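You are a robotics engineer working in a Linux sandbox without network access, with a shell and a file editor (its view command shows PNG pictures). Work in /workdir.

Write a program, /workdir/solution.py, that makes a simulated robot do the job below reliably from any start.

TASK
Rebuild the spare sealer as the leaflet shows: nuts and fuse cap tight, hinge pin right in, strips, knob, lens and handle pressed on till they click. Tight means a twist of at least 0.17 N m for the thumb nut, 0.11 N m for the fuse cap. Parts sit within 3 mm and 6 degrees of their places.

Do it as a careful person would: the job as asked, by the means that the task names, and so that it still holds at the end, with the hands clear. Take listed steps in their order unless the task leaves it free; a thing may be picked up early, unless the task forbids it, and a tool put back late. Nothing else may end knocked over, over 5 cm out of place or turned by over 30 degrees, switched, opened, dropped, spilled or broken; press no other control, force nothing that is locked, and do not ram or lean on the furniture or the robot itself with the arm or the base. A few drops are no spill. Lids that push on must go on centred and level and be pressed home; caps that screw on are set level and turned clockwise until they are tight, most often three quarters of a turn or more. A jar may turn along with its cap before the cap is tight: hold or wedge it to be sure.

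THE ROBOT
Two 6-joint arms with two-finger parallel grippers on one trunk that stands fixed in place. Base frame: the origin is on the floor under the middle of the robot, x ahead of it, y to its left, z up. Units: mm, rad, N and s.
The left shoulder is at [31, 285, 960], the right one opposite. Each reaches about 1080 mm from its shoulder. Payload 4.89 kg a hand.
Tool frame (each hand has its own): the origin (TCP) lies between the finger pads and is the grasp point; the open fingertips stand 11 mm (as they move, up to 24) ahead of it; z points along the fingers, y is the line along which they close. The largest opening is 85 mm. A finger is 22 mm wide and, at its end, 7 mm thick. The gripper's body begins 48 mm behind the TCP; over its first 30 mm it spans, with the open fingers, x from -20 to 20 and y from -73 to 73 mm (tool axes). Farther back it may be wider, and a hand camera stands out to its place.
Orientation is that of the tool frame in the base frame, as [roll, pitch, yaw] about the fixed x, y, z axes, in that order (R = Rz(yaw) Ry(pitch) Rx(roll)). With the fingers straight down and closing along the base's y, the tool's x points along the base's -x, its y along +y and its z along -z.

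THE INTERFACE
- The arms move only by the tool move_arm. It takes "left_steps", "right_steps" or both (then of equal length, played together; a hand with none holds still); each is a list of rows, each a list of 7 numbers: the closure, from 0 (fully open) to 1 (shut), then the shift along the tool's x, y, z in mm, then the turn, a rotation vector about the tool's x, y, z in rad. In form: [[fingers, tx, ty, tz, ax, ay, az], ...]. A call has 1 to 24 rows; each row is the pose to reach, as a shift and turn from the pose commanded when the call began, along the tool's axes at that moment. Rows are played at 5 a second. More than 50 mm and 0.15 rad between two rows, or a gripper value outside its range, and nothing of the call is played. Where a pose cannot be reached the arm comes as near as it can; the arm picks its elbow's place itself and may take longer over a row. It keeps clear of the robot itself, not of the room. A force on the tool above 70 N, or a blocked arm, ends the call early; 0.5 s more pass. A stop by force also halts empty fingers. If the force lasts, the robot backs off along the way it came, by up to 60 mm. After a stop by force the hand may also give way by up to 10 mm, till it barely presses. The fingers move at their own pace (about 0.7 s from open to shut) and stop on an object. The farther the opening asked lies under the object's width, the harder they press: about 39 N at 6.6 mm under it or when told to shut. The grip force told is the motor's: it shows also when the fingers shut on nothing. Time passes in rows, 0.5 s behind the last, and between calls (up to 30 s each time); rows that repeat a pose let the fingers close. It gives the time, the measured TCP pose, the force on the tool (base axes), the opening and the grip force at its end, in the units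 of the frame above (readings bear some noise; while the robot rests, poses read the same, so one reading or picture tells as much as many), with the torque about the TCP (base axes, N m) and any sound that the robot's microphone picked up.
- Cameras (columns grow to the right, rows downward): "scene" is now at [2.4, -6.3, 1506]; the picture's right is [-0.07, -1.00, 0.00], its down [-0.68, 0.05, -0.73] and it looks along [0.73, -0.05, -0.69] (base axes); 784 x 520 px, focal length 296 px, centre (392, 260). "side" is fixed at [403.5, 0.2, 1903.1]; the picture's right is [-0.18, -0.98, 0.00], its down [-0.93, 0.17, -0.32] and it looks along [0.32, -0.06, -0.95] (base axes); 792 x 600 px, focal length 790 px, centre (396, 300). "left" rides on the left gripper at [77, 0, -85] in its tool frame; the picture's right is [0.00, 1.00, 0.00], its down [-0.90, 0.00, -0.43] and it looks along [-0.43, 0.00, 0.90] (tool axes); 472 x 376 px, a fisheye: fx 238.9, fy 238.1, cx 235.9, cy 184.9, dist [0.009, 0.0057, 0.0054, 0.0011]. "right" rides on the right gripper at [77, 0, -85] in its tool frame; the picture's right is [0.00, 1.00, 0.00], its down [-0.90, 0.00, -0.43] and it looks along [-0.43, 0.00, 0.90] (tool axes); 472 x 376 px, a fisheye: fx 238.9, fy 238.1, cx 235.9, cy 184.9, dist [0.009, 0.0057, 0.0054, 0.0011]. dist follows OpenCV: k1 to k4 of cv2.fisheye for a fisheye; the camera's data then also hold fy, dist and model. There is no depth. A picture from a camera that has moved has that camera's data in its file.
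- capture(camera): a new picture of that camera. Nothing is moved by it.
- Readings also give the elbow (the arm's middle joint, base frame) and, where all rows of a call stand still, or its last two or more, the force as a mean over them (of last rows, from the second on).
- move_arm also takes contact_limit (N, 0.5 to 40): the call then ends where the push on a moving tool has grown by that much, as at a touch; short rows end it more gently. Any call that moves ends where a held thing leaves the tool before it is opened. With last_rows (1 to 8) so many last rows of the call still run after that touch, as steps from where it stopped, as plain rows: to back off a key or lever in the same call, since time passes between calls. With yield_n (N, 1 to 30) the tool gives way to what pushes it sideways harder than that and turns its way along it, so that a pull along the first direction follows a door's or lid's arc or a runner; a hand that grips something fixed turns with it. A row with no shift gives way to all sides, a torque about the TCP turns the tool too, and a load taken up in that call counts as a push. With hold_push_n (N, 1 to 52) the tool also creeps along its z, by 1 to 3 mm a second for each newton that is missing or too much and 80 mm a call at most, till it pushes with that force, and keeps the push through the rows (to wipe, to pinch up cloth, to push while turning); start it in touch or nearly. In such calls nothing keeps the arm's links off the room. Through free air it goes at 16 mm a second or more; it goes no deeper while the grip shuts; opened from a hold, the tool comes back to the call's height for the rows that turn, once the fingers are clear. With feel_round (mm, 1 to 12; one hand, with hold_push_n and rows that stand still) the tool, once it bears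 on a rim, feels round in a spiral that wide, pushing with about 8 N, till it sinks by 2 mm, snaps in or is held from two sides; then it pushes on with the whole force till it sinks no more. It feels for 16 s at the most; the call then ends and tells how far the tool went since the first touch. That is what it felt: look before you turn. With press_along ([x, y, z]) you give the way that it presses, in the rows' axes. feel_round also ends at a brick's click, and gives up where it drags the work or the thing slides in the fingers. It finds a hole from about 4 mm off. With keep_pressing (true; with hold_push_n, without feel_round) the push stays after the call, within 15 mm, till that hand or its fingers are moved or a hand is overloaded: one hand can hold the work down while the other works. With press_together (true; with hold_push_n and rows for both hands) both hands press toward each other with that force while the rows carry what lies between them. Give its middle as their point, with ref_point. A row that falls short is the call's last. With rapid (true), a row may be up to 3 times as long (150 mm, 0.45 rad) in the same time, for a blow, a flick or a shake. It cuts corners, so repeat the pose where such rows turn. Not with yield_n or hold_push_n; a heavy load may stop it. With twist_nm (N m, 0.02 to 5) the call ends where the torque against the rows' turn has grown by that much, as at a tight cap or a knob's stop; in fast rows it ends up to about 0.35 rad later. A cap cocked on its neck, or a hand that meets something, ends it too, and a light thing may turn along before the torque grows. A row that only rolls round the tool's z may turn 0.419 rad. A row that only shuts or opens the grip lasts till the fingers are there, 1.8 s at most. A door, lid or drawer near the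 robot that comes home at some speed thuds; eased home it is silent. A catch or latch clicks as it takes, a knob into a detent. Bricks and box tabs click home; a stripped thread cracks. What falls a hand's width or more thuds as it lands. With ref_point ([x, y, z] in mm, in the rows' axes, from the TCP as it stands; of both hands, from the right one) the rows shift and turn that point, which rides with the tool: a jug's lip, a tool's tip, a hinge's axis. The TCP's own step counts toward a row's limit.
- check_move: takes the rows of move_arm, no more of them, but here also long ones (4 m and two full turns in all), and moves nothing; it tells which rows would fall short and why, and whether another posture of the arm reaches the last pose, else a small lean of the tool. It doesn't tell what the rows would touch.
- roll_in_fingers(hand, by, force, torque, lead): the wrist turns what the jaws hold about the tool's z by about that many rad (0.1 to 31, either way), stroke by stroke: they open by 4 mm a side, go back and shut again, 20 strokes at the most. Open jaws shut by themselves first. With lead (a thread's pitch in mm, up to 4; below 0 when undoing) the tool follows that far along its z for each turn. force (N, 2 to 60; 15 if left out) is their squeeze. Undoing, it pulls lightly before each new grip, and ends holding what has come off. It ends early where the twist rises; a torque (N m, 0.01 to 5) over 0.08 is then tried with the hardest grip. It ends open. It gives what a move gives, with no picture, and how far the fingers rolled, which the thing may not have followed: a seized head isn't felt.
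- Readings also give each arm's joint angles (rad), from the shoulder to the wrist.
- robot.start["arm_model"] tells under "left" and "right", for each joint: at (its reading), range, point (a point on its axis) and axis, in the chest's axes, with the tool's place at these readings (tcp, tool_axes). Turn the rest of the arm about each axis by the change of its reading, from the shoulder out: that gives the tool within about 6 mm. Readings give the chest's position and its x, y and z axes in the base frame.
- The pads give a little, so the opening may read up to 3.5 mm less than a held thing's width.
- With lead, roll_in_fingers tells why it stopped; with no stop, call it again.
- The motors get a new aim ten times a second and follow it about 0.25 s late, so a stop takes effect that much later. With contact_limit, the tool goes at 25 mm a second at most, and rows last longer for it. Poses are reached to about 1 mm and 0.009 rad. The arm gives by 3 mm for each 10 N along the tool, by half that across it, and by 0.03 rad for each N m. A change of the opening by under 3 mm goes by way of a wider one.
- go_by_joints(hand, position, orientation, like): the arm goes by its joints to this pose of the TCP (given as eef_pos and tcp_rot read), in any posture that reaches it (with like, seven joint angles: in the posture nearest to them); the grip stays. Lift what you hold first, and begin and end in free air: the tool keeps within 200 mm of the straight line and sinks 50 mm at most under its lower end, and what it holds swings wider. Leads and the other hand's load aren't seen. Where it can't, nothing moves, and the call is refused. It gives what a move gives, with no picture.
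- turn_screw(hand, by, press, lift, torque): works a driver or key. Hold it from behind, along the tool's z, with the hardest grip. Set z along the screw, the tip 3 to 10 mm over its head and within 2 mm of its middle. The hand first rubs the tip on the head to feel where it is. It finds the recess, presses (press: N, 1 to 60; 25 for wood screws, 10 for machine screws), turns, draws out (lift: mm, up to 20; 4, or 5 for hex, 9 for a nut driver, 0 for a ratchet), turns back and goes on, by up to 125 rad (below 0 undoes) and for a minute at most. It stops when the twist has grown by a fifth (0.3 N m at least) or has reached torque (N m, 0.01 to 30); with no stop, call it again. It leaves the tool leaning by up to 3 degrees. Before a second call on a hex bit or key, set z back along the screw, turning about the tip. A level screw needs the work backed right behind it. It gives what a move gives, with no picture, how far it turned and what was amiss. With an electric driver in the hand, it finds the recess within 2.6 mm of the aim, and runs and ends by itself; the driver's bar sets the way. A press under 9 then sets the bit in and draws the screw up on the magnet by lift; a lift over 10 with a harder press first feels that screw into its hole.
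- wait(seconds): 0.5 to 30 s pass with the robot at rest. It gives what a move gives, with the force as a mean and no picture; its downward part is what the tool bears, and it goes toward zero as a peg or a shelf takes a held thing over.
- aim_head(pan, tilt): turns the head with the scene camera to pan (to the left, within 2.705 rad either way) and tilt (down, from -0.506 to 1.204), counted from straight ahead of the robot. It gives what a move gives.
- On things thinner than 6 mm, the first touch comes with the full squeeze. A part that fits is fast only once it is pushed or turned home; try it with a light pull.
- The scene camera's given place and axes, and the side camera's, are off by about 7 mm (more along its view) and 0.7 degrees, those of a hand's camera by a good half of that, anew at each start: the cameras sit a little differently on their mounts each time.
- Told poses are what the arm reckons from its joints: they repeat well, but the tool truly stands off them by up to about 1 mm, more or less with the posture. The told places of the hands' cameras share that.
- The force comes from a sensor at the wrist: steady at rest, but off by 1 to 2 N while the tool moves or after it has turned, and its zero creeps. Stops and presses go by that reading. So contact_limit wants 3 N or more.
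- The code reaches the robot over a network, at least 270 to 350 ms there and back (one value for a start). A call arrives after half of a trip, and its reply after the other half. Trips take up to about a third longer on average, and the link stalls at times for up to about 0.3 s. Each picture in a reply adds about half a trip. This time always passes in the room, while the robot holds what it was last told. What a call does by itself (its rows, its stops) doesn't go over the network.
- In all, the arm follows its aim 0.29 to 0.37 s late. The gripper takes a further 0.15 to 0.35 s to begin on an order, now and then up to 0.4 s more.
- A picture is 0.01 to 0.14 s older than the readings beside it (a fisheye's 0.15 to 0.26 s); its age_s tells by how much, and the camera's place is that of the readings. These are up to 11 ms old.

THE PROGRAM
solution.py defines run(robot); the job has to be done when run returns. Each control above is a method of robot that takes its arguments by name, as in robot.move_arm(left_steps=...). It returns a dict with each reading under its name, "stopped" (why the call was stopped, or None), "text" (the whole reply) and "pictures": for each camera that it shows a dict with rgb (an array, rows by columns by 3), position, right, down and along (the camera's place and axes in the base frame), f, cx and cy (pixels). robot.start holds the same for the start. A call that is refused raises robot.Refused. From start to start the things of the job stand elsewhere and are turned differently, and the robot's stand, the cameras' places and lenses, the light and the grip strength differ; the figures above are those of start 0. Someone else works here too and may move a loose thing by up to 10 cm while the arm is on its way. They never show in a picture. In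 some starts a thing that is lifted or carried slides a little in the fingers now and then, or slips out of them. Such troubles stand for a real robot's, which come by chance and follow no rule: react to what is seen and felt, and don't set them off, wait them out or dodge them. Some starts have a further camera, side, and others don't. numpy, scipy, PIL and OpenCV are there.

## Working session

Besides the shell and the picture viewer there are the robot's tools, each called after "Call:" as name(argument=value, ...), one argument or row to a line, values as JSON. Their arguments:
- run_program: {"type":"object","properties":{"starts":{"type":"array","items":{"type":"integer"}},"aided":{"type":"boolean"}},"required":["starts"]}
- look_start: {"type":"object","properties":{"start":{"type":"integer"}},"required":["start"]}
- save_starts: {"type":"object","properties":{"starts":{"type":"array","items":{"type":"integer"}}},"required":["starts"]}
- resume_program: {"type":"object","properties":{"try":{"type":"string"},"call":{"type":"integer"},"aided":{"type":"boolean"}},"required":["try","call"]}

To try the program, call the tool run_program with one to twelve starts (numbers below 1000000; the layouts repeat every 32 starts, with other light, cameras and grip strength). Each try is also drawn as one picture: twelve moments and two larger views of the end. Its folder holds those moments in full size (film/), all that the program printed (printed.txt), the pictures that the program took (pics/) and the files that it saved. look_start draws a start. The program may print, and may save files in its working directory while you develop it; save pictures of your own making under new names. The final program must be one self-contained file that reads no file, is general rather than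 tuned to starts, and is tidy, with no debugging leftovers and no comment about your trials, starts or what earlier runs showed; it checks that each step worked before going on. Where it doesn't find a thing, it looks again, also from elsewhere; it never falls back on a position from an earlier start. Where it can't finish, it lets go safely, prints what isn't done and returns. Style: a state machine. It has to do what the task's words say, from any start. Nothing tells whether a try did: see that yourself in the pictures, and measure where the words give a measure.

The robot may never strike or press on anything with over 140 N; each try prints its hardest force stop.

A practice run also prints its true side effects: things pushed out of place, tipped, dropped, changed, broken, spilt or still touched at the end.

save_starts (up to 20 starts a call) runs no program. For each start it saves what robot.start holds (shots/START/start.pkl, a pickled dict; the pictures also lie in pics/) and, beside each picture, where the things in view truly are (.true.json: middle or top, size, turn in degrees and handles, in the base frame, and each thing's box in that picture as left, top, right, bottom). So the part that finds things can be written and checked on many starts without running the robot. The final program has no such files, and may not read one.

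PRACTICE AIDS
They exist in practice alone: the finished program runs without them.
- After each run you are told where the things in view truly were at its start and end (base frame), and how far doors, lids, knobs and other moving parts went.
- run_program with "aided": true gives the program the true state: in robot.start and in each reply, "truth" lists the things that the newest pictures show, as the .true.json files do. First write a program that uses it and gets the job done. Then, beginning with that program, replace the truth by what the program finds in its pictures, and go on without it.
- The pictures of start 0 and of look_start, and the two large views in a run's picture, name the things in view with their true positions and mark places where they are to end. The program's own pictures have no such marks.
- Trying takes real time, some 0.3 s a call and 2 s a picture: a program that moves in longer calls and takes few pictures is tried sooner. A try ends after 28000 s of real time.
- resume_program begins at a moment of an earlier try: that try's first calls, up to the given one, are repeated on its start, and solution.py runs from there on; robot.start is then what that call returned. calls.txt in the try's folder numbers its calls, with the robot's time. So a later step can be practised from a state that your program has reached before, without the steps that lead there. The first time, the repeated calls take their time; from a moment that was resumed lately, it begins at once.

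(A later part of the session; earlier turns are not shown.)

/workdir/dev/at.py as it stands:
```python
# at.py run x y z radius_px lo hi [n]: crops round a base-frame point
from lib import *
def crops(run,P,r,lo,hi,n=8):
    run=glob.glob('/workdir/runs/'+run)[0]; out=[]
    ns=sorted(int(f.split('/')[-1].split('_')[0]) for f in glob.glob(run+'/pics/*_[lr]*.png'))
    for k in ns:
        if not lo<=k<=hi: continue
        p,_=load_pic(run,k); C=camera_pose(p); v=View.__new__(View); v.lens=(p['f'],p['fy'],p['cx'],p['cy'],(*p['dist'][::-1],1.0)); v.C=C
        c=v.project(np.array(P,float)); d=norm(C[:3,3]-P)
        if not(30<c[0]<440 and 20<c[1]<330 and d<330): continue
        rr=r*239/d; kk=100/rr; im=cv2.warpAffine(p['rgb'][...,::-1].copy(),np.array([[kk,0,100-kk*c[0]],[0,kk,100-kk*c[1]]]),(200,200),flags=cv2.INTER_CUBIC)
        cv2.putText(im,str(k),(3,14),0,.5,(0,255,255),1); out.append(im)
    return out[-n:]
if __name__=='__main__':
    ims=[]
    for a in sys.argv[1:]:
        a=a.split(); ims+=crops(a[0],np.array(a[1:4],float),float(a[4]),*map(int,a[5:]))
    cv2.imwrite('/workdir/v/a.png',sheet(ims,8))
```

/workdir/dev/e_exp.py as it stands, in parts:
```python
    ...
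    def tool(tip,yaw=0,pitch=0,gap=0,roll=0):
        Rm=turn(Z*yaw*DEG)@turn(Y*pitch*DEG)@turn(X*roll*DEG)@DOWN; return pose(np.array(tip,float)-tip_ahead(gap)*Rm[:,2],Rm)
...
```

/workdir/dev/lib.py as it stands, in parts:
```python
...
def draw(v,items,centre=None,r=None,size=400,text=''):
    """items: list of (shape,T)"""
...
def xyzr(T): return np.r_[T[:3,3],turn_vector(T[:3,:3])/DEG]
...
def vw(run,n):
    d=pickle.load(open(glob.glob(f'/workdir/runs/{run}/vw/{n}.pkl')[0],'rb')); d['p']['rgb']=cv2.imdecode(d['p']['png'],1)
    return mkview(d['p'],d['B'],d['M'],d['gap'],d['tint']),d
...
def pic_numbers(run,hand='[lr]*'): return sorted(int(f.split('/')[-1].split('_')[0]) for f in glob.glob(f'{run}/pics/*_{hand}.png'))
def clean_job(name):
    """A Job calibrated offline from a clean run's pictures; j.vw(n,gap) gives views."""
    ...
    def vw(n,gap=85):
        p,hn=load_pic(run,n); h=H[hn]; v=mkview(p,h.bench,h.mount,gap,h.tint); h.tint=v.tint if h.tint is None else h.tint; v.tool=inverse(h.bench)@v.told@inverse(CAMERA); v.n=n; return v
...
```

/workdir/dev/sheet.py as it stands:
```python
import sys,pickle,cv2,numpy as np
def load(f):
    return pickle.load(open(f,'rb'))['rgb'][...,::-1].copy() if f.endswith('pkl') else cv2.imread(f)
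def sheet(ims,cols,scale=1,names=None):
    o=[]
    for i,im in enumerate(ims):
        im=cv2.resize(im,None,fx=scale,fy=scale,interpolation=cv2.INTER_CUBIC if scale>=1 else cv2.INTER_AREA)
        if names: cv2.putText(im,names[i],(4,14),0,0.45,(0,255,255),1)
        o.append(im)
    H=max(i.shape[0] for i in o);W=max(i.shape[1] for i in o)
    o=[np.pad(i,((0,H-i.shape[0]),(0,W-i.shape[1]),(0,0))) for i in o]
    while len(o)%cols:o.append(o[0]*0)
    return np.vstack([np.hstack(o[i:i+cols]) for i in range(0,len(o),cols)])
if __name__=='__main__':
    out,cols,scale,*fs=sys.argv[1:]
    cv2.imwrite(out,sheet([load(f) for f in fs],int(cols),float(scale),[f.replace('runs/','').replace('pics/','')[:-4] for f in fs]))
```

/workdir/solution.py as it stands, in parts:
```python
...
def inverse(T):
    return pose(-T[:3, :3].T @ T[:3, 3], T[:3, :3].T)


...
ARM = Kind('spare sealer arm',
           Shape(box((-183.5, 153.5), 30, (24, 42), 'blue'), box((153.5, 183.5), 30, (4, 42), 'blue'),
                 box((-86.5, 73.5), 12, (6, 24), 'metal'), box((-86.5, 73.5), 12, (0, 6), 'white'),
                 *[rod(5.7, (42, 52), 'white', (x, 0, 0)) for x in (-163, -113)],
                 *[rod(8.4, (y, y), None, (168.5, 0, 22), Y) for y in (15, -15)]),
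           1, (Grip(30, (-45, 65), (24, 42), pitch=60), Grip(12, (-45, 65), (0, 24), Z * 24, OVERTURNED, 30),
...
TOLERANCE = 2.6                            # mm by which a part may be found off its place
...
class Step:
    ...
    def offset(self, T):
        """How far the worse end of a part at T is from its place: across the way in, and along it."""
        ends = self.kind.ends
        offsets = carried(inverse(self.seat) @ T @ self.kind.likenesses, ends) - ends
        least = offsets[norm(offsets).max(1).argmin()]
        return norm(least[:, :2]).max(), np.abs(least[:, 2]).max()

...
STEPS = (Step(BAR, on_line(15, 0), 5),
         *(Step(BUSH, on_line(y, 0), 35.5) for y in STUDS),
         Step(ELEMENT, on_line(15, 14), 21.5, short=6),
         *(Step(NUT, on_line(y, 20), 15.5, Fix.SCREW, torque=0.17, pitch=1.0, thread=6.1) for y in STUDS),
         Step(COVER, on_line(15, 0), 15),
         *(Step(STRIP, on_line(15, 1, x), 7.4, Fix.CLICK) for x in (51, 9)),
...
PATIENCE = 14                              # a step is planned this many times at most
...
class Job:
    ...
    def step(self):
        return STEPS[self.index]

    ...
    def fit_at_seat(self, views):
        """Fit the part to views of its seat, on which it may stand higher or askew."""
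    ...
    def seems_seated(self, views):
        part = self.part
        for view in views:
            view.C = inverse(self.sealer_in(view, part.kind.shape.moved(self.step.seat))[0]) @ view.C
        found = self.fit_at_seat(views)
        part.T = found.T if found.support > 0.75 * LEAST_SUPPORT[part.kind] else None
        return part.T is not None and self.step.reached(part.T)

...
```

View /workdir/v/a.png

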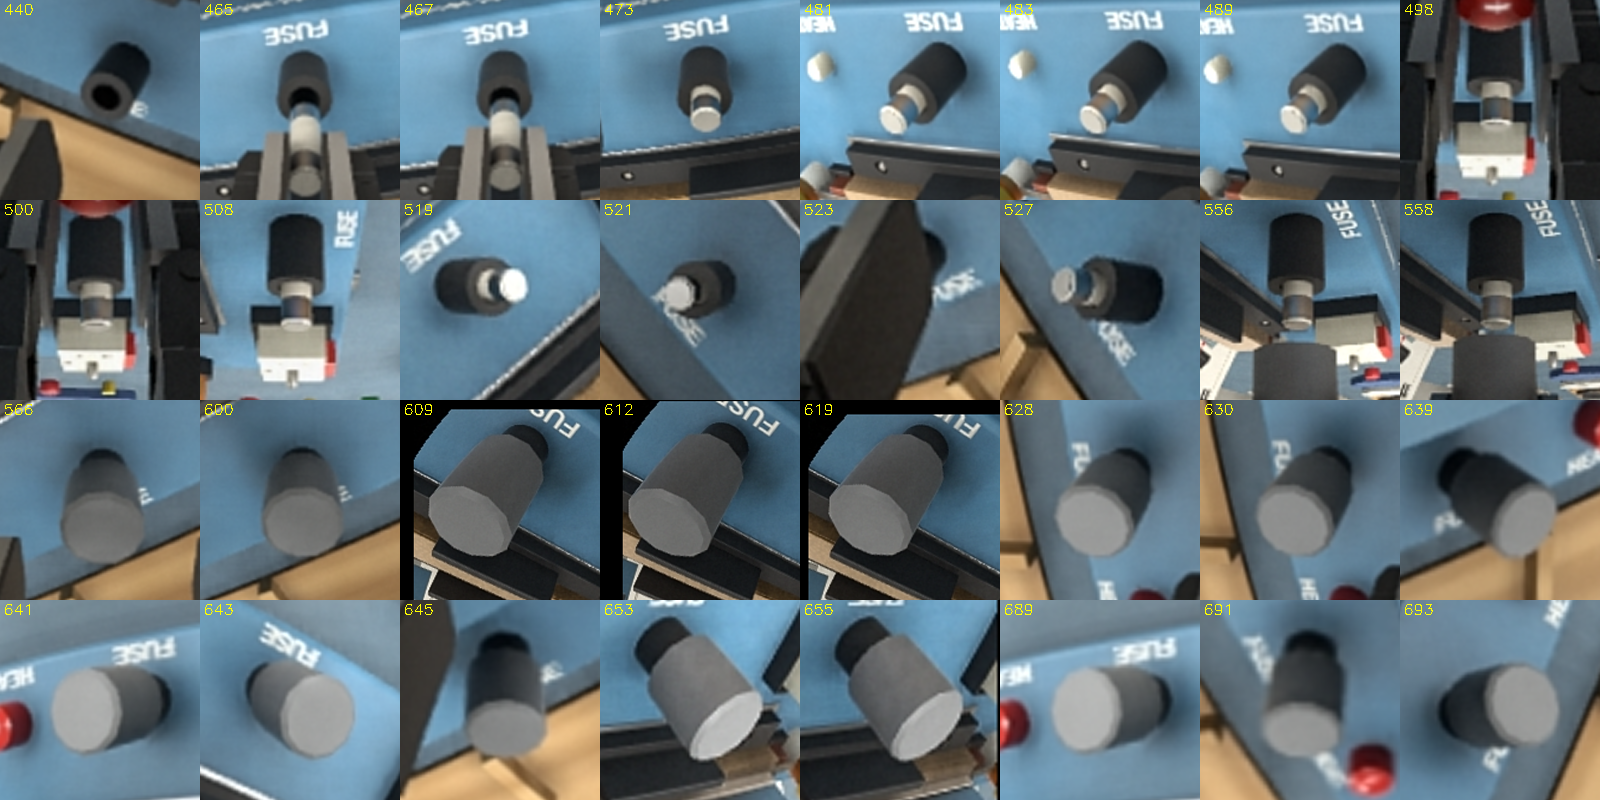

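```bash
cd /workdir/runs; for s in 168 172 173 169; do echo == $s; cat 029_start$s/printed.txt | cut -c1-220; done; ls 029_start168; head -c 1200 029_start168/calls.txt; echo; grep -c . 029_start168/calls.txt; grep -n -i -E 'roll_in|twist' 029_start168/calls.txt | cut -c1-260 | head -30
```

```text
== 168
spare sealer arm: it did not go in
spare sealer arm: it did not go in
The sealer is rebuilt.
== 172
heating element: it is not in its place
spare sealer arm: it is not in its place
spare sealer arm: it is not in its place
spare sealer arm: it is not in its place
The sealer is rebuilt.
== 173
heating element: it is not in its place
lamp lens: it is no longer where it was
hinge pin: it did not go in
hinge pin: the left hand was held up: the arm fell short
hinge pin: the left hand was held up: the arm fell short
The sealer is rebuilt.
== 169
insulating bar: the right hand was held up: stopped in row 9 (right hand): the held thing left the tool; the commanded pose is now the measured one
insulating bar: the right hand was held up: stopped in row 8 (right hand): the held thing left the tool; the commanded pose is now the measured one
thumb nut: the right hand was held up: stopped in row 8 (right hand): the held thing left the tool; the commanded pose is now the measured one
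handle: the right hand was held up: stopped in row 7 (right hand): the held thing left the tool; the commanded pose is now the measured one
The sealer is rebuilt.
calls.txt
film
film.png
pics
printed.txt
solution.py
1 5.4 s move_arm
2 8.9 s move_arm
3 9.2 s capture
4 15.6 s move_arm
5 16.0 s capture
6 18.9 s move_arm
7 19.3 s capture
8 24.2 s move_arm
9 24.5 s capture
10 27.2 s move_arm
11 27.6 s capture
12 30.4 s move_arm
13 30.7 s capture
14 34.0 s move_arm
15 34.4 s capture
16 37.0 s move_arm
17 37.4 s capture
18 40.4 s move_arm
19 40.8 s capture
20 43.8 s move_arm
21 44.1 s capture
22 47.3 s move_arm
23 47.6 s capture
24 50.6 s move_arm
25 51.0 s capture
26 57.0 s move_arm
27 62.3 s move_arm
28 62.8 s capture
29 68.8 s move_arm
30 69.2 s capture
31 72.0 s move_arm
32 72.4 s capture
33 74.9 s move_arm
34 75.4 s capture
35 79.8 s move_arm
36 80.2 s capture
37 83.1 s move_arm
38 83.5 s capture
39 86.8 s move_arm
40 87.1 s capture
41 89.9 s move_arm
42 90.2 s capture
43 93.1 s move_arm
44 93.5 s capture
45 96.4 s move_arm
46 96.8 s capture
47 100.1 s move_arm
48 100.6 s capture
49 103.5 s move_arm
50 103.9 s capture
51 130.3 s move_arm
52 130.7 s capture
53 132.9 s move_arm
54 136.6 s move_arm
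55 138.2 s move_arm
56 142.8 s move_arm
57 143.2 s capture
58 144.7 s move_arm
59 145.1 s capture
60 146.8 s move_arm
61 148.8 s move_arm
62 155.2 s move_arm
63 157.4 s move_arm
64 158.9 s move_arm
65 16
779
```

```bash
cd /workdir; grep -n -E '^(class |def |    def )' solution.py | awk -F'[(:]' '{printf "%s:%s; ", $1, $2}' | sed 's/    def //g' | fold -w 4000
```

```text
21:class Mishap; 32:def turn; 36:def turn_vector; 40:def pose; 48:def poses_from; 55:def flat; 59:def inverse; 63:def apply; 67:def carried; 73:def shifted; 77:def about; 83:def yaw_of; 87:def norm; 91:def unit; 98:class Solid; 101:__init__; 104:edges; 122:flanks; 132:def box; 138:def rod; 145:def link; 152:class Shape; 153:__init__; 162:edges; 166:middle; 170:radius; 173:moved; 176:local; 179:distance; 187:cast; 206:paint; 212:outline; 220:def lattice; 238:def on_deck; 242:def ring; 246:def sealer_fittings; 265:def racks; 299:class Grip; 310:class Kind; 320:likenesses; 325:is_long; 329:ends; 334:def disc; 341:def holes; 398:def stances; 410:def usual_rest; 420:class Fix; 428:class Step; 440:offset; 447:started; 453:reached; 459:def on_line; 489:def finger_angle; 493:def tip_ahead; 498:def gripper; 527:def ramp; 531:def sample; 537:def pixel_rays; 548:def camera_pose; 553:class View; 556:__init__; 572:keep; 576:blank; 581:table_colour; 595:classify; 627:project; 635:shows; 652:class Trace; 655:__init__; 701:misses; 705:def adjust; 738:class Match; 744:def best_first; 748:def nudged; 753:def match; 757:cameras; 768:class Atlas; 771:__init__; 776:level; 800:layer; 803:score; 821:propose; 841:def evenly; 850:def silhouettes; 866:class Surprise; 869:__init__; 888:at; 895:of; 902:spots; 918:def relief; 931:def cells; 937:def widened; 942:def skin; 957:def hull; 967:class Terrain; 968:__init__; 977:cramp; 988:rise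; 1003:class Arm; 1004:__init__; 1010:base; 1013:posture; 1028:strain; 1038:route; 1058:viewpoint; 1077:resting; 1090:def holds_on; 1114:def holds; 1130:class Site; 1133:__init__; 1158:only; 1165:costs; 1169:least; 1173:class Leg; 1176:__init__; 1185:gripped; 1192:def total; 1196:def free_spots; 1215:def hand_overs; 1234:def best_way; 1245:def plan; 1271:def way_down; 1283:def fingertips_on; 1294:def pressing_pose; 1311:def ways_to_slide; 1331:def dragging; 1360:def screwing_arc; 1388:def between; 1395:def apart; 1400:def thinned; 1411:class Hand; 1412:__init__; 1424:reading; 1427:reckoned; 1432:T; 1436:actual; 1441:gap; 1445:twist; 1448:track; 1458:follow; 1485:move; 1488:shift; 1491:jaws; 1494:grasp; 1499:roll; 1506:push; 1510:feel; 1518:travel; 1530:look; 1539:calibrate; 1565:def laid_out; 1570:def levelled; 1578:def right_side_up; 1582:evidence; 1595:class Hunt; 1598:__init__; 1607:worth; 1616:guesses; 1627:varied; 1636:improved; 1643:sifted; 1656:likeliest; 1660:settled; 1672:class Part; 1678:centre; 1682:solids; 1686:class Bench; 1687:__init__; 1693:fixed; 1696:loose; 1699:heights; 1702:terrain; 1705:airspace; 1709:screens; 1714:fit_leaflet; 1720:fit; 1728:ranked; 1734:confirm; 1743:seek; 1757:hunt; 1770:review; 1779:without_leaflet; 1785:atlas; 1788:survey; 1820:class State; 1838:def sights_round; 1843:def close_sights; 1851:class Job; 1854:__init__; 1866:step; 1870:part; 1874:leg; 1878:clicked; 1882:tried; 1885:run; 1898:park; 1903:engage; 1911:views; 1921:find_sealer; 1953:locate; 1964:calibrate; 1975:search; 1992:candidates; 1999:inspected; 2017:plan; 2035:drag; 2064:approach; 2071:still_there; 2085:pick; 2106:slide_out; 2114:errand; 2120:check_grip; 2124:carry; 2130:see_held; 2153:let_go; 2160:lift; 2164:hand_over; 2188:set_down; 2205:sealer_in; 2211:seat_in;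 2219:line_up; 2231:height_over; 2234:withdraw; 2241:click; 2248:square_up; 2259:insert; 2293:press; 2315:screw; 2349:tighten; 2364:fit_at_seat; 2374:check; 2395:seems_seated; 2404:recover; 2427:finish; 2438:def run; 
```

```bash
cd /workdir; sed -n 1,30p solution.py; sed -n 418,488p solution.py; sed -n 1818,1912p solution.py
```

```text
"""Rebuilds the spare impulse sealer in the order of its leaflet.

The hand cameras are calibrated on the sealer and the parts are found by fitting simple shapes to the pictures. Each
part is then fetched, lined up with its seat by sight, eased in by touch, pressed till it clicks or turned till it is
tight, and checked. A part that has been moved or has fallen is searched for and fetched again. The state machine is
the class Job, at the end.
"""
from copy import copy
from dataclasses import dataclass
from enum import Enum, auto
from functools import cached_property, lru_cache
from itertools import product

import cv2
import numpy as np
from scipy.spatial.transform import Rotation

cv2.setNumThreads(1)


class Mishap(Exception):
    """Something did not go as it should; the step is taken up again from a fresh look."""


# --------------------------------------------------------------------------
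# Poses: 4 x 4 matrices, mm and rad
# --------------------------------------------------------------------------
X, Y, Z = np.eye(3)
DEG = np.pi / 180



class Fix(Enum):
    REST = auto()
    CLICK = auto()
    SCREW = auto()
    PUSH = auto()


@dataclass(frozen=True, eq=False)
class Step:
    kind: Kind
    seat: np.ndarray                       # the part's pose when it is in place
    entry: float                           # it meets its counterpart this far from there
    fix: Fix = Fix.REST
    base: Kind = None                      # the part that it goes on, if that is not the sealer itself
    short: float = 0.0                     # the fingers may have to let go this far from its place
    torque: float = 0.0
    pitch: float = 0.0
    thread: float = 0.0                    # the length that is screwed in
    loosens: Kind = None                   # a part that may work loose meanwhile and is seen to once more

    def offset(self, T):
        """How far the worse end of a part at T is from its place: across the way in, and along it."""
        ends = self.kind.ends
        offsets = carried(inverse(self.seat) @ T @ self.kind.likenesses, ends) - ends
        least = offsets[norm(offsets).max(1).argmin()]
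        return norm(least[:, :2]).max(), np.abs(least[:, 2]).max()

    def started(self, T):
        """Whether a part at T is some way into its place."""
        across, along = self.offset(T)
        upright = T[:3, 2] @ self.seat[:3, 2] > np.cos(20 * DEG)
        return upright and across < 3.5 + self.kind.shape.radius / 100 and along < self.entry - 1

    def reached(self, T):
        """Whether a part seen at T is in its place."""
        across, along = self.offset(T)
        return across < TOLERANCE + self.kind.shape.radius / 100 and along < TOLERANCE


def on_line(y, height, x=LINE):
    return flat(x, y, DECK + height, -np.pi / 2)


STEPS = (Step(BAR, on_line(15, 0), 5),
         *(Step(BUSH, on_line(y, 0), 35.5) for y in STUDS),
         Step(ELEMENT, on_line(15, 14), 21.5, short=6),
         *(Step(NUT, on_line(y, 20), 15.5, Fix.SCREW, torque=0.17, pitch=1.0, thread=6.1) for y in STUDS),
         Step(COVER, on_line(15, 0), 15),
         *(Step(STRIP, on_line(15, 1, x), 7.4, Fix.CLICK) for x in (51, 9)),
         Step(BUFFER, on_line(176, 0), 11.5),
         Step(FUSE, flat(-38, 0, DECK), 23.6),
         Step(TIMER, flat(-35, 100, DECK), 8),
         Step(LENS, flat(-38, -65, DECK), 8, Fix.CLICK),
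         Step(CAP, flat(-38, 0, DECK + 14), 24, Fix.SCREW, torque=0.11, pitch=1.5, thread=4.8),
         Step(KNOB, flat(-35, 100, DECK + 26), 9, Fix.CLICK, TIMER),
         Step(ARM, on_line(8.5, 18), 33.5),
         Step(PIN, pose(HINGE + X * 26.2, turn(-Y * np.pi / 2)), 48, Fix.PUSH, short=8),
         Step(HANDLE, on_line(146, 60), 10, Fix.CLICK, ARM, loosens=PIN))


# --------------------------------------------------------------------------
# The gripper, in the tool frame
# --------------------------------------------------------------------------
OPENING = 85.0
PAD = (22.0, 38.0)
DOWN = np.diag([-1.0, 1.0, -1.0])
CAMERA = pose((76.8, 0, -84.35), np.array([[0, -0.902735, -0.430197], [1, 0, 0], [0, -0.430197, 0.902735]]))




class State(Enum):
    FIND_SEALER = auto()
    CALIBRATE = auto()
    PLAN = auto()
    SEARCH = auto()
    DRAG = auto()
    PICK = auto()
    HAND_OVER = auto()
    SET_DOWN = auto()
    INSERT = auto()
    PRESS = auto()
    SCREW = auto()
    CHECK = auto()
    RECOVER = auto()
    FINISH = auto()
    DONE = auto()


def sights_round(target, spread, height, bearings):
    """Pairs of a camera place and the point looked at."""
    return [(target + turn(Z * a) @ X * spread + Z * height, target) for a in bearings]


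def close_sights(kind, T):
    if kind.shape.radius < 60:
        return sights_round(apply(T, kind.shape.middle), 70, 130 + kind.shape.radius, np.array([180, 60, -60]) * DEG)
    sides = yaw_of(T) + np.array([90, -90]) * DEG
    ends = apply(T, 0.6 * kind.ends + 0.4 * kind.shape.middle)
    return sights_round(ends[0], 70, 160, sides) + sights_round(ends[1], 70, 160, sides[::-1])


class Job:
    """Each state is a method that does its work and names the next state."""

    def __init__(self, robot):
        self.robot = robot
        self.hands, self.bench = [], None
        self.hand = None                   # the one that is over the bench
        self.index = 0
        self.legs = []                     # what is left of the plan for the present step
        self.held = None                   # the carried part's pose in the tool frame
        self.trail = []                    # the places where the part last was
        self.history = []                  # the states that the present step has been through
        self.sounds = []                   # what has been heard in it

    @property
    def step(self):
        return STEPS[self.index]

    @property
    def part(self):
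        return self.bench.parts[self.index]

    @property
    def leg(self):
        return self.legs[0]

    @property
    def clicked(self):
        heard = ' '.join(self.sounds)
        return heard.rfind('snap') > heard.rfind('pop')

    def tried(self, *states):
        return [state for state in self.history if state in states]

    def run(self):
        state = State.FIND_SEALER
        while state is not State.DONE:
            self.history.append(state)
            try:
                state = getattr(self, state.name.lower())()
            except Exception as trouble:   # whatever goes wrong, the hands must end safely
                print(f'{self.step.kind.name}: {trouble}')
                if state is State.FINISH:
                    break
                state = State.RECOVER if self.history.count(State.RECOVER) < 2 * PATIENCE else State.FINISH

    # ----- Looking -----
    def park(self, hand):
        if not hand.parked:
            hand.travel(hand.resting(), self.bench.airspace())
            hand.parked = True

    def engage(self, hand):
        """Only one hand is over the bench at a time."""
        for other in self.hands:
            if other is not hand:
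                self.park(other)
        self.hand = hand
        return hand

    def views(self, sights, hands):
        airspace, views = self.bench.airspace(), []
```

```bash
cd /workdir; sed -n 2060,2440p solution.py
```

```text
        self.lift()
        self.trail, part.T = [part.centre], None
        return State.SEARCH

    def approach(self, hand, tool):
        """Go to above a tool pose, with the fingers wide enough to see between them."""
        airspace = self.bench.airspace()
        above = shifted(tool, Z * max(airspace.rise(tool[None], hull(60, 0))[0], 30))
        self.engage(hand).travel(above, airspace, 60)
        return above

    def still_there(self):
        """Correct the part's pose from a new picture. Tells whether the plan still holds."""
        part = self.part
        found = self.bench.confirm(part, [self.hand.look()])
        if found is None and State.SEARCH not in self.history[-3:]:
            raise Mishap('it is no longer where it was')
        if found is None:
            return True
        moved = norm(apply(found - part.T, part.kind.ends)).max()
        if moved > 4 and State.SEARCH in self.history[-3:]:
            return True
        part.T = found
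        return moved < 4

    def pick(self):
        part, leg, hand = self.part, self.leg, self.leg.hand
        above = self.approach(hand, part.T @ leg.turn_at_source @ leg.hold)
        if not self.still_there():
            return State.PLAN
        tool = part.T @ leg.turn_at_source @ leg.hold
        near = shifted(tool, 22 * unit(Z - tool[2, 1] * tool[:3, 1]))
        hand.move(shifted(near, Z * (above[2, 3] - near[2, 3])), opening=leg.width + leg.source.play)
        if hand.follow(between(hand.T, near, 5) + between(near, tool, 4), contact_limit=5):
            if hand.actual[2, 3] - tool[2, 3] > 3.5:
                self.bench.shunned.append(tool)
                raise Mishap('the fingers met something on the way down')
            hand.shift(Z * 0.3)
        if not hand.grasp(leg.width):
            self.bench.shunned.append(tool)
            raise Mishap('the fingers did not get it')
        self.held = leg.gripped(inverse(hand.actual) @ part.T @ leg.turn_at_source)
        self.slide_out()
        self.withdraw()
        return self.errand()

    def slide_out(self):
        """Draw a part that lies beside the sealer away from it; it may reach under it, between its feet."""
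        points = apply(self.part.T, skin(self.part.kind.shape, 6))
        ways = (turn(Z * a * DEG) @ X * length for length in range(0, 40, 2) for a in range(0, 360, 45))
        way = next((way for way in ways if Shape(BODY).distance(points + way).min() > 2), 0 * X)
        if way.any() and self.part.centre[2] < 20:
            self.hand.shift(way + Z * 0.5, 4, contact_limit=15)

    def errand(self):
        """The state that ends the present leg."""
        if self.leg.goal.aloft:
            return State.HAND_OVER
        return State.SET_DOWN if self.legs[1:] else State.INSERT

    def check_grip(self):
        if self.hand.gap < EMPTY:
            raise Mishap('it slipped out of the fingers')

    def carry(self, T):
        """Bring the held part to a pose."""
        load = apply(self.held, skin(self.part.kind.shape, 12))
        self.hand.travel(T @ inverse(self.held), self.bench.airspace(self.part), load=load)
        self.check_grip()

    def see_held(self, view):
        """Measure how the part lies in the fingers; it may have slid down or swung between the pads."""
        kind, shape = self.part.kind, self.part.kind.shape
        T, across = view.tool @ self.held, view.tool[:3, 1]
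        pads = apply(view.tool, Z * (tip_ahead(self.hand.gap) - 5))
        sight, down = unit(pads - view.C[:3, 3]), unit(across[2] * across - Z)
        firm = match(shape, T, [view], (0.7, 0.4, 0.2, 0.004, 0.01, 0.004), FINE, None, pads,
                     np.c_[np.cross(across, sight), across, sight])
        axes = np.c_[np.cross(across, down), across, down]
        trials = [match(shape, shifted(about(pads, swing * DEG * across) @ T, drop * down), [view],
                        (1.2, 0.4, 4, 0.004, 0.05, 0.004), COARSE, None, pads, axes)
                  for drop, swing in ((0, 0), (5, 0), (-5, 0), (10, 0), (5, 9), (5, -9))]

        def credit(m):
            risen = max((pads - apply(m.T @ inverse(T), pads)) @ down, 0)
            return m.support - 0.04 * risen - (0 if kind.is_long else 1.4) * apart(m.T, T)[1]

        slid = max(trials, key=credit)
        corners = shape.edges[0]
        moved = norm(view.project(apply(slid.T, corners)) - view.project(apply(T, corners))).mean()
        found = slid if moved > 2.5 and credit(slid) > firm.support + 0.12 else firm
        self.held = inverse(view.tool) @ found.T

    def let_go(self, T):
        """Open the fingers, leaving the part at T, and lift them clear."""
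        self.hand.jaws(self.leg.width + self.leg.goal.play)
        self.part.T, self.held = T, None
        self.trail = [self.part.centre]
        self.lift()

    def lift(self):
        hand = self.hand
        hand.shift(Z * max(self.bench.terrain().rise(hand.T[None], hull(60, 0))[0], 0))

    def hand_over(self):
        giver, leg, shape = self.hand, self.legs[1], self.part.kind.shape
        taker, T = leg.hand, leg.source.T
        self.carry(T @ self.leg.turn_at_goal)
        self.see_held(giver.look())
        giver.move(T @ self.leg.turn_at_goal @ inverse(self.held))
        self.check_grip()
        hold = leg.turn_at_source @ leg.hold
        taker.travel(T @ hold @ pose(-Z * 100), self.bench.airspace(self.part), leg.width + leg.source.play)
        taker.move(T @ hold @ pose(-Z * 40))
        screens = Shape(*gripper(giver.gap).moved(giver.T))
        T = match(shape, T, [taker.look()], (1.5, 1.5, 1.5, 0.01, 0.01, 0.01), COARSE, screens).T
        taken = not taker.move(T @ hold, 4, contact_limit=5) and taker.grasp(leg.width)
        if taken:
            self.hand, self.legs = taker, self.legs[1:]
            self.held = leg.gripped(inverse(taker.actual) @ T @ leg.turn_at_source)
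        free = giver if taken else taker
        free.jaws(free.gap + 20)
        free.move(free.T @ pose(-Z * 100))
        self.park(free)
        if not taken:
            raise Mishap('the other hand did not get it')
        return self.errand()

    def set_down(self):
        hand, T = self.hand, self.leg.goal.T @ self.leg.turn_at_goal
        self.carry(shifted(T, Z * 40))
        self.see_held(hand.look())
        tool = T @ inverse(self.held)
        hand.move(shifted(tool, Z * 35))
        if not hand.shift(-Z * 27, 5, contact_limit=4):
            hand.push(-Z * 20, 3)
        self.check_grip()
        amiss = apart(hand.actual, tool)[0] > 8
        if amiss and self.history[-3:-1] != [State.SET_DOWN, State.RECOVER]:
            self.bench.shunned.append(tool)
            raise Mishap('it did not come down on the table')
        self.let_go(self.leg.goal.T)
        return State.SEARCH if self.history[-2] is State.RECOVER else State.PLAN

    # ----- Fitting -----
    def sealer_in(self, view, in_front):
        """Where a view shows the sealer, judged by its edges near the step's seat; and what may hide things there."""
        place = self.step.seat[:3, 3]
        screens = Shape(*self.bench.screens(place, 150, self.part).solids, *in_front)
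        return match(SEALER, np.eye(4), [view], (1, 1, 0.4, 0, 0, 0.003), FINE, screens, place, farthest=260).T, screens

    def seat_in(self, view, in_front):
        """Where a view shows the step's seat."""
        shift, screens = self.sealer_in(view, in_front)
        for base in (step for step in STEPS if step.kind is self.step.base):
            found = match(base.kind.shape, shift @ base.seat, [view], (1, 0, 0, 0, 0, 0.01), COARSE[1:], screens)
            shift = found.T @ inverse(base.seat)
        return shift @ self.step.seat

    def line_up(self, heights):
        """Bring the held part in line with its seat, by sight. Gives the seat as seen."""
        hand, step = self.hand, self.step
        for height in heights:
            view = hand.look()
            self.see_held(view)
            seat = self.seat_in(view, step.kind.shape.moved(hand.T @ self.held))
            tool = seat @ flat(0, 0, step.entry + height) @ self.leg.turn_at_goal @ inverse(self.held)
            hand.move(tool, 4, contact_limit=8)
            self.check_grip()
        return seat

    def height_over(self, seat):
        return (inverse(seat) @ self.hand.actual @ self.held)[2, 3]

    def withdraw(self):
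        """Draw the held part back out of its place, if it is in there."""
        step = self.step
        across, along = step.offset(self.hand.T @ self.held)
        if across < 12 and along < step.entry + 8:
            self.hand.shift(step.seat[:3, 2] * (step.entry + 10 - self.height_over(step.seat)), 4, contact_limit=30)

    def click(self):
        """Push on until the part clicks."""
        for force in (10, 30):
            self.hand.push(-self.step.seat[:3, 2] * (3 + GIVE * force), force)
            if self.clicked:
                break

    def square_up(self):
        """The sealer's arm has play in its hinge: by the part now fast on it, ease it off its buffer and into line."""
        hand, step = self.hand, self.step
        hand.move(hand.actual)
        view = hand.look()
        self.see_held(view)
        T = hand.T @ self.held
        seat = self.sealer_in(view, step.kind.shape.moved(T))[0] @ step.seat
        for way in (Z * 3, X * np.clip((seat - T)[0, 3], -4, 4), -Z * 2.5):
            hand.shift(way)

    def insert(self):
        hand, step = self.hand, self.step
        way = -step.seat[:3, 2]
        self.carry(step.seat @ flat(0, 0, step.entry + 10) @ self.leg.turn_at_goal)
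        seat = self.line_up((6, 4))
        rest = step.short + step.thread
        end = step.short if step.fix is Fix.PUSH else -5
        for radius in (3, 3, 4, 0):
            hand.push(way * (self.height_over(seat) - end), 4)
            self.check_grip()
            before = self.height_over(seat)
            if before < rest + 1.5 or self.clicked or not radius:
                break
            hand.feel(way, radius)
            if not rest + 1.5 < self.height_over(seat) < before - 1:
                break
        self.check_grip()
        in_line = step.offset(hand.actual @ self.held)[0] < 6 + step.kind.shape.radius / 40
        entered = in_line and self.height_over(seat) < rest + 7.5
        if step.kind is NUT and State.SEARCH in self.history:      # upside down, it slides over the thread
            entered &= self.height_over(seat) > rest - 3.5
        if entered and step.fix is Fix.CLICK:
            self.click()
            entered = self.height_over(seat) < step.entry - 3
        if not (entered or self.clicked):
            self.bench.shunned.append(step.seat @ self.leg.turn_at_goal @ self.leg.hold)
            raise Mishap('it did not go in')
        if self.clicked and step.base is ARM:
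            self.square_up()
        self.let_go(step.seat)
        if step.fix is Fix.PUSH or (step.fix is Fix.CLICK and not self.clicked):
            return State.PRESS
        return State.SCREW if step.fix is Fix.SCREW else State.CHECK

    def press(self):
        """Ease a part the rest of the way in with the shut fingertips."""
        step = self.step
        way = -step.seat[:3, 2]
        hand, tool = pressing_pose(step, self.hand, self.hands, self.bench.terrain(self.part))
        back = max(step.offset(self.part.T)[1], 2 * step.short) + 12
        self.engage(hand).travel(shifted(tool, Z * 35 - way * back), self.bench.airspace(), 0)
        if hand.shift(-Z * 35, 5, contact_limit=5):
            raise Mishap('the fingers met something on the way down')
        met = hand.push(way * (back + 7), 12 if step.fix is Fix.PUSH else 4)
        if met and (step.fix is not Fix.PUSH or (tool - hand.actual)[:3, 3] @ way > 2):
            hand.feel(way, 2)
        if met and step.fix is Fix.CLICK:
            self.click()
        left = (tool - hand.actual)[:3, 3] @ way
        hand.shift(-way * 8)
        self.part.T = shifted(step.seat, -way * max(left, 0))
        self.lift()
        if not (self.clicked if step.fix is Fix.CLICK else met and left < TOLERANCE):
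            raise Mishap('it could not be pressed home')
        return State.CHECK

    def screw(self):
        """Turn in strokes with a light grip until the twist rises, then tighten."""
        step, part = self.step, self.part
        hand, arc = screwing_arc(step, self.hand, self.hands, self.bench.terrain(part))
        width = step.kind.grips[0].width
        self.engage(hand).travel(shifted(arc[0], Z * 35), self.bench.airspace(), 50)
        seat = self.seat_in(hand.look(), part.solids)
        arc = seat @ inverse(step.seat) @ arc
        sweep = (len(arc) - 1) * ARC_STEP
        stroke = [shifted(T, Z * step.pitch * (sweep - k * ARC_STEP) / (2 * np.pi)) for k, T in enumerate(arc)]
        hand.jaws(width + 7)
        hand.move(stroke[0], 5, contact_limit=6)
        excess = 0.0                       # by how much the twists so far have passed what is asked
        creep = None                       # of the sensor's zero along a stroke
        for _ in range(int(1.3 * 2 * np.pi * step.thread / step.pitch / sweep) + 5):
            hand.jaws(width - 5.5)
            if hand.reading('grasp_force') < 3 or hand.gap > width + 3:
                raise Mishap('it is not on its thread')
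            twists = []
            for rows in (stroke[-5::-2][::-1], stroke[-3:-2], stroke[-1:]):    # a knurled rim bears unevenly
                hand.roll(rows)
                twists.append(hand.twist)
            hand.jaws(width + 7)
            creep = np.subtract(twists, twists[-1]) if creep is None else creep
            stiff = max(twists - creep) - hand.twist > 0.08
            hand.roll(stroke[-4::-3] + stroke[:1], free=True)
            if stiff:
                excess += max(self.tighten(seat[:3, 3], width, sweep) - step.torque, 0)
            if excess > TWIST_MARGIN:
                part.T = step.seat
                self.lift()
                return State.CHECK
        raise Mishap('it does not get tight')

    def tighten(self, centre, width, sweep):
        """Turn on by small steps with the hardest grip. Gives the greatest twist."""
        hand, start, slack = self.hand, self.hand.T, self.hand.twist
        hand.jaws(0)
        greatest = slack
        for angle in np.arange(1, 34) * min(1.5 * DEG, sweep / 33):
            hand.follow([about(centre, -Z * angle) @ start], free=False)
            greatest = max(greatest, hand.twist)
            if greatest - slack > self.step.torque + 1.5 * TWIST_MARGIN:
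                break
        hand.jaws(width + 7)
        slack = max(slack, hand.twist)
        hand.move(start)
        return greatest - slack

    def fit_at_seat(self, views):
        """Fit the part to views of its seat, on which it may stand higher or askew."""
        step, shape = self.step, self.step.kind.shape
        screens = self.bench.screens(step.seat[:3, 3], shape.radius, self.part)
        sigma = (1.5, 1.5, 2, 0.01, 0.03, 0.02)
        fits = [match(shape, step.seat @ flat(0, 0, height), views, sigma, COARSE, screens, axes=step.seat[:3, :3])
                for height in np.arange(0, min(step.entry + 3, 25), 7)]
        best = max(fits, key=lambda m: m.support)
        return best if best.support > 1.15 * fits[0].support else fits[0]

    def check(self):
        """See that the part is in its place, in doubt from more sides. The pin's place has been felt."""
        step, part = self.step, self.part
        if step.fix is not Fix.PUSH:
            self.hand.jaws(70)
            views = [] if part.kind.is_long else [self.hand.look()]
            if not (views and self.seems_seated(views)):
                if not self.seems_seated(self.views(close_sights(part.kind, step.seat), self.hands)):
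                    print(f'{part.kind.name}: it is not in its place')
                    return State.PLAN
        part.T, part.fitted = step.seat, True
        for notes in (self.history, self.trail, self.sounds, self.bench.shunned):
            notes.clear()
        for other in self.bench.parts:
            other.fitted &= other.kind is not step.loosens
        todo = [k for k, other in enumerate(self.bench.parts) if not other.fitted]
        if not todo:
            return State.FINISH
        self.index = todo[0]
        return State.PLAN

    def seems_seated(self, views):
        part = self.part
        for view in views:
            view.C = inverse(self.sealer_in(view, part.kind.shape.moved(self.step.seat))[0]) @ view.C
        found = self.fit_at_seat(views)
        part.T = found.T if found.support > 0.75 * LEAST_SUPPORT[part.kind] else None
        return part.T is not None and self.step.reached(part.T)

    # ----- Trouble, and the end -----
    def recover(self):
        """Try once more with a part that is still held, or set it down; look for one that is not."""
        if self.history[-2] in (State.FIND_SEALER, State.CALIBRATE):
            return self.history[-2] if len(self.history) < 8 else State.FINISH
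        hand, part = self.hand, self.part
        if self.held is not None:
            hand.jaws(0)
            place = apply(hand.T @ self.held, part.kind.shape.middle)
            if hand.gap > EMPTY:
                self.withdraw()
                if self.history[-2] is State.INSERT and self.history[-3] is not State.RECOVER:
                    return State.INSERT
                self.legs = [way_down(self.leg, self.hands, self.bench.terrain(part), place)]
                return State.SET_DOWN if np.isfinite(self.leg.cost) else State.FINISH
            back = self.trail[-1] - place
            self.held, self.trail = None, [place]
            if norm(back[:2]) > 70:
                self.trail.append(place + unit(back) * min(norm(back), 160))
        hand.jaws(hand.gap + 6)
        self.lift()
        part.T = None
        return State.PLAN

    def finish(self):
        missing = [step.kind.name for k, step in enumerate(STEPS) if not (self.bench and self.bench.parts[k].fitted)]
        print('Not fitted: ' + ', '.join(missing) if missing else 'The sealer is rebuilt.')
        if self.held is not None:
            self.hand.shift(-Z * self.hand.T[2, 3], 4, contact_limit=4)
            self.let_go(self.hand.T @ self.held)
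        for hand in self.hands:
            self.park(hand)
        return State.DONE


def run(robot):
    Job(robot).run()
```

```bash
cd /workdir/dev; cat lib.py | head -90; cat > c8.py <<'EOF'
from lib import *
import at
name=sys.argv[1]; lo,hi=int(sys.argv[2]),int(sys.argv[3])
j=clean_job(name)
h=j.hands[0]
print([a for a in dir(h) if not a.startswith('_')])
ns=[n for n in pic_numbers(j.run_dir) if lo<=n<=hi]
for n in ns:
    v=j.vw(n); print(n, np.round(v.tool[:3,3]), end=' | ')
EOF
python3 c8.py 029_start172 520 680
```

```text
import os
os.environ['OPENBLAS_NUM_THREADS']='1'
import glob,pickle,json,time,sys
for _f in sorted(glob.glob('/workdir/dev/p[0-9]_*.py')): exec(compile(open(_f).read(),_f,'exec'))
from sheet import sheet
np.set_printoptions(precision=2,suppress=True,linewidth=170)
def draw(v,items,centre=None,r=None,size=400,text=''):
    """items: list of (shape,T)"""
    uv=np.vstack([v.project(apply(T,sh.outline(apply(inverse(T),v.C[:3,3]))[0])) for sh,T in items])
    if centre is None: c=(uv.max(0)+uv.min(0))/2; r=r or np.ptp(uv,axis=0).max()/2+10
    elif len(centre)==2: c=np.array(centre,float)
    else: c=v.project(np.array(centre,float))
    k=size/2/r; A=np.array([[k,0,size/2-k*c[0]],[0,k,size/2-k*c[1]]])
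    im=cv2.warpAffine(v.rgb[...,::-1].copy(),A,(size,size),flags=cv2.INTER_CUBIC)
    for q in (uv-c)*k+size/2:
        if np.abs(q).max()<3000: cv2.circle(im,tuple(np.round(q*16).astype(int)),10,(255,0,255),-1,cv2.LINE_AA,4)
    cv2.putText(im,text,(3,12),0,0.42,(0,255,255),1)
    return im
def xyzr(T): return np.r_[T[:3,3],turn_vector(T[:3,:3])/DEG]
def true_things(s):
    return list({(t['name'],tuple(t['centre'])):t for f in glob.glob(f'/workdir/shots/{s%32}/pics/*.true.json') for t in json.load(open(f))['things']}.values())
def survey(s):
    run,cal=pickle.load(open('/workdir/dev/cal.pkl','rb'))[s]
    d=pickle.load(open(run+'/survey.pkl','rb')); vs=[]; ti={}
    for p in d['data']:
        if p['rep']==0:
            B,M=cal[p['hand']]
            v=View(p,inverse(B)@camera_pose(p)@M,Shape(*gripper(85).moved(inverse(CAMERA@M))[:14]),ti.get(p['hand'])); ti.setdefault(p['hand'],v.tint); v.i=p['i']; v.hand=p['hand']; vs.append(v)
    B=cal['right'][0]
    return vs,B,inverse(B)@d['S']@d['L']
def vw(run,n):
    d=pickle.load(open(glob.glob(f'/workdir/runs/{run}/vw/{n}.pkl')[0],'rb')); d['p']['rgb']=cv2.imdecode(d['p']['png'],1)
    return mkview(d['p'],d['B'],d['M'],d['gap'],d['tint']),d
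def load_pic(run,n):
    f=glob.glob(f'{run}/pics/{n:03d}_[lr]*.png')[0]; p=json.load(open(f[:-4]+'.json')); p['rgb']=cv2.imread(f)[...,::-1].copy(); return p,('left' if 'left' in f.split('/')[-1] else 'right')
def mkview(p,B,M,gap,tint): return View(p,inverse(B)@camera_pose(p)@M,Shape(*gripper(min(gap,85)).moved(inverse(CAMERA@M))[:14]),tint)
def run_views(run,lo=0,hi=10**6,state=None):
    out=[]
    for n in sorted(int(f.split('/')[-1][:-4]) for f in glob.glob(f'/workdir/runs/{run}/vw/*.pkl')):
        if lo<=n<=hi and (state is None or pickle.load(open(glob.glob(f'/workdir/runs/{run}/vw/{n}.pkl')[0],'rb'))['state']==state):
            v,d=vw(run,n); v.n=n; v.d=d; out.append(v)
    return out
def run_bench(run,n=None):
    ns=sorted(int(f.split('/')[-1][:-4]) for f in glob.glob(f'/workdir/runs/{run}/st/*.pkl')); n=ns[0] if n is None else max(k for k in ns if k<=n)
    d=pickle.load(open(glob.glob(f'/workdir/runs/{run}/st/{n}.pkl')[0],'rb')); b=Bench(d['L']); b.clutter=cv2.imdecode(d['clutter'],-1).astype(np.int16)
    for p,(T,f) in zip(b.parts,d['parts']): p.T,p.fitted=T,f
    return b,d
def run_survey(run):
    b,d=run_bench(run); H={h[0]:h for h in d['hands']}; vs=run_views(run,0,60,'calibrate')
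    for v in vs: h=H[v.d['hand']]; v.C=inverse(h[1])@v.told@h[2]
    return b,vs
def pic_numbers(run,hand='[lr]*'): return sorted(int(f.split('/')[-1].split('_')[0]) for f in glob.glob(f'{run}/pics/*_{hand}.png'))
def clean_job(name):
    """A Job calibrated offline from a clean run's pictures; j.vw(n,gap) gives views."""
    run=glob.glob('/workdir/runs/'+name)[0]; s=int(run.split('start')[1]); lay=pickle.load(open('/workdir/dev/layouts.pkl','rb'))[s%32]
    class R: start=pickle.load(open(f'/workdir/shots/{s%32}/start.pkl','rb'))
    j=Job(R); j.bench=Bench(lay[1]); j.hands=[Hand(R,n,lay[0].copy(),j.sounds) for n in ('left','right')]; H={h.name:h for h in j.hands}
    def vw(n,gap=85):
        p,hn=load_pic(run,n); h=H[hn]; v=mkview(p,h.bench,h.mount,gap,h.tint); h.tint=v.tint if h.tint is None else h.tint; v.tool=inverse(h.bench)@v.told@inverse(CAMERA); v.n=n; return v
    for h in j.hands: h.calibrate([vw(n) for n in pic_numbers(run,h.name)[1:6]],(8,8,3,0.02),COARSE)
    j.vw=vw; j.run_dir=run
    return j
['T', 'actual', 'aim', 'base', 'bench', 'calibrate', 'doubt', 'feel', 'follow', 'gap', 'grasp', 'jaws', 'look', 'mirror', 'mount', 'move', 'name', 'opening', 'parked', 'posture', 'push', 'reading', 'reckoned', 'reply', 'resting', 'robot', 'roll', 'route', 'shift', 'side', 'sounds', 'strain', 'tint', 'track', 'travel', 'twist', 'viewpoint']
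529 [-39.   1. 124.] | 531 [ -75. -339.   67.] | 537 [-36. 100. 123.] | 539 [-36. 100. 118.] | 547 [-37.  99. 126.] | 549 [-213.   -1.   85.] | 554 [ 30.  10. 154.] | 556 [ 30.  10. 150.] | 564 [  3. 105. 156.] | 566 [ 25.  73. 173.] | 568 [  37. -107.  171.] | 570 [  26. -119.  169.] | 581 [  3. 104. 155.] | 583 [ 25.  73. 172.] | 585 [  38. -107.  171.] | 587 [  26. -120.  168.] | 598 [  3. 105. 155.] | 600 [ 24.  73. 172.] | 602 [  36. -107.  170.] | 604 [  26. -119.  168.] | 606 [ 32.   9. 144.] | 612 [ 29.  10. 154.] | 614 [ 30.  11. 150.] | 621 [  4. 104. 156.] | 623 [ 25.  73. 173.] | 625 [  37. -107.  171.] | 628 [  26. -119.  169.] | 630 [-164. -390.   67.] | 635 [ -68. -159.  107.] | 637 [ -64. -160.  107.] | 649 [-176.  360.   64.] | 654 [ 30. 146. 153.] | 656 [ 32. 145. 150.] | 662 [ 33. 145. 134.] | 670 [ 47. 146. 223.] | 672 [ 21. 146. 210.] | 674 [ 26. 150. 211.] | 
```

```bash
cd /workdir/dev; cat > c9.py <<'EOF'
from lib import *
j=clean_job('029_start172')
for k,(p,s) in enumerate(zip(j.bench.parts,STEPS)):
    if k<15: p.T,p.fitted=s.seat,True
j.index=15
ims=[]
for ns in ((564,566,568,570),(581,583,585,587),(598,600,602,604),(621,623,625,628)):
    vs=[j.vw(n,70) for n in ns]; ok=j.seems_seated(vs); m=j.fit_at_seat(vs)
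    print(ns,ok,xyzr(inverse(j.step.seat)@m.T),round(m.support,2),np.array(j.step.offset(m.T)))
    ims+=[draw(v,[(ARM.shape,j.step.seat)],centre=(236,170),r=200,size=380,text=str(v.n)) for v in vs]
cv2.imwrite('/workdir/v/a.png',sheet(ims[:4]+ims[8:],4))
print(TOLERANCE,ARM.shape.radius,PATIENCE)
EOF
python3 c9.py; sed -n 2017,2034p ../solution.py
```

```text
(564, 566, 568, 570) False [-0.01  1.69 -0.9  -0.49 -0.02 -0.84] 0.5 [4.59 0.96]
(581, 583, 585, 587) False [ 0.05  1.93 -1.04 -0.28 -0.08 -0.8 ] 0.48 [4.63 1.3 ]
(598, 600, 602, 604) False [-0.06  1.92 -0.98 -0.36 -0.07 -0.84] 0.5 [4.75 1.23]
(621, 623, 625, 628) True [ 0.02  0.57 -1.05 -0.39 -0.06 -0.38] 0.48 [1.96 1.26]
2.6 185.2211376563451 14
    def plan(self):
        step, part = self.step, self.part
        if self.history.count(State.PLAN) > PATIENCE:
            return State.FINISH
        if part.T is None:
            return State.SEARCH
        self.trail = [part.centre]
        remedy = State.SCREW if step.fix is Fix.SCREW else State.PRESS
        if step.fix is Fix.REST and step.reached(part.T):
            remedy = State.CHECK
        if step.started(part.T) and self.tried(remedy, State.INSERT)[-2:] != [remedy] * 2:
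            return remedy
        self.legs = plan(step, part.T, self.hands, self.bench.terrain(part))
        if np.isinf(total(self.legs)):
            return State.DRAG
        cramped = part.centre[2] < DECK and (self.leg.source.least > 5.5 or self.leg.source.play < 7)
        return State.DRAG if cramped and self.tried(State.DRAG, State.PICK)[-1:] != [State.DRAG] else State.PICK
```

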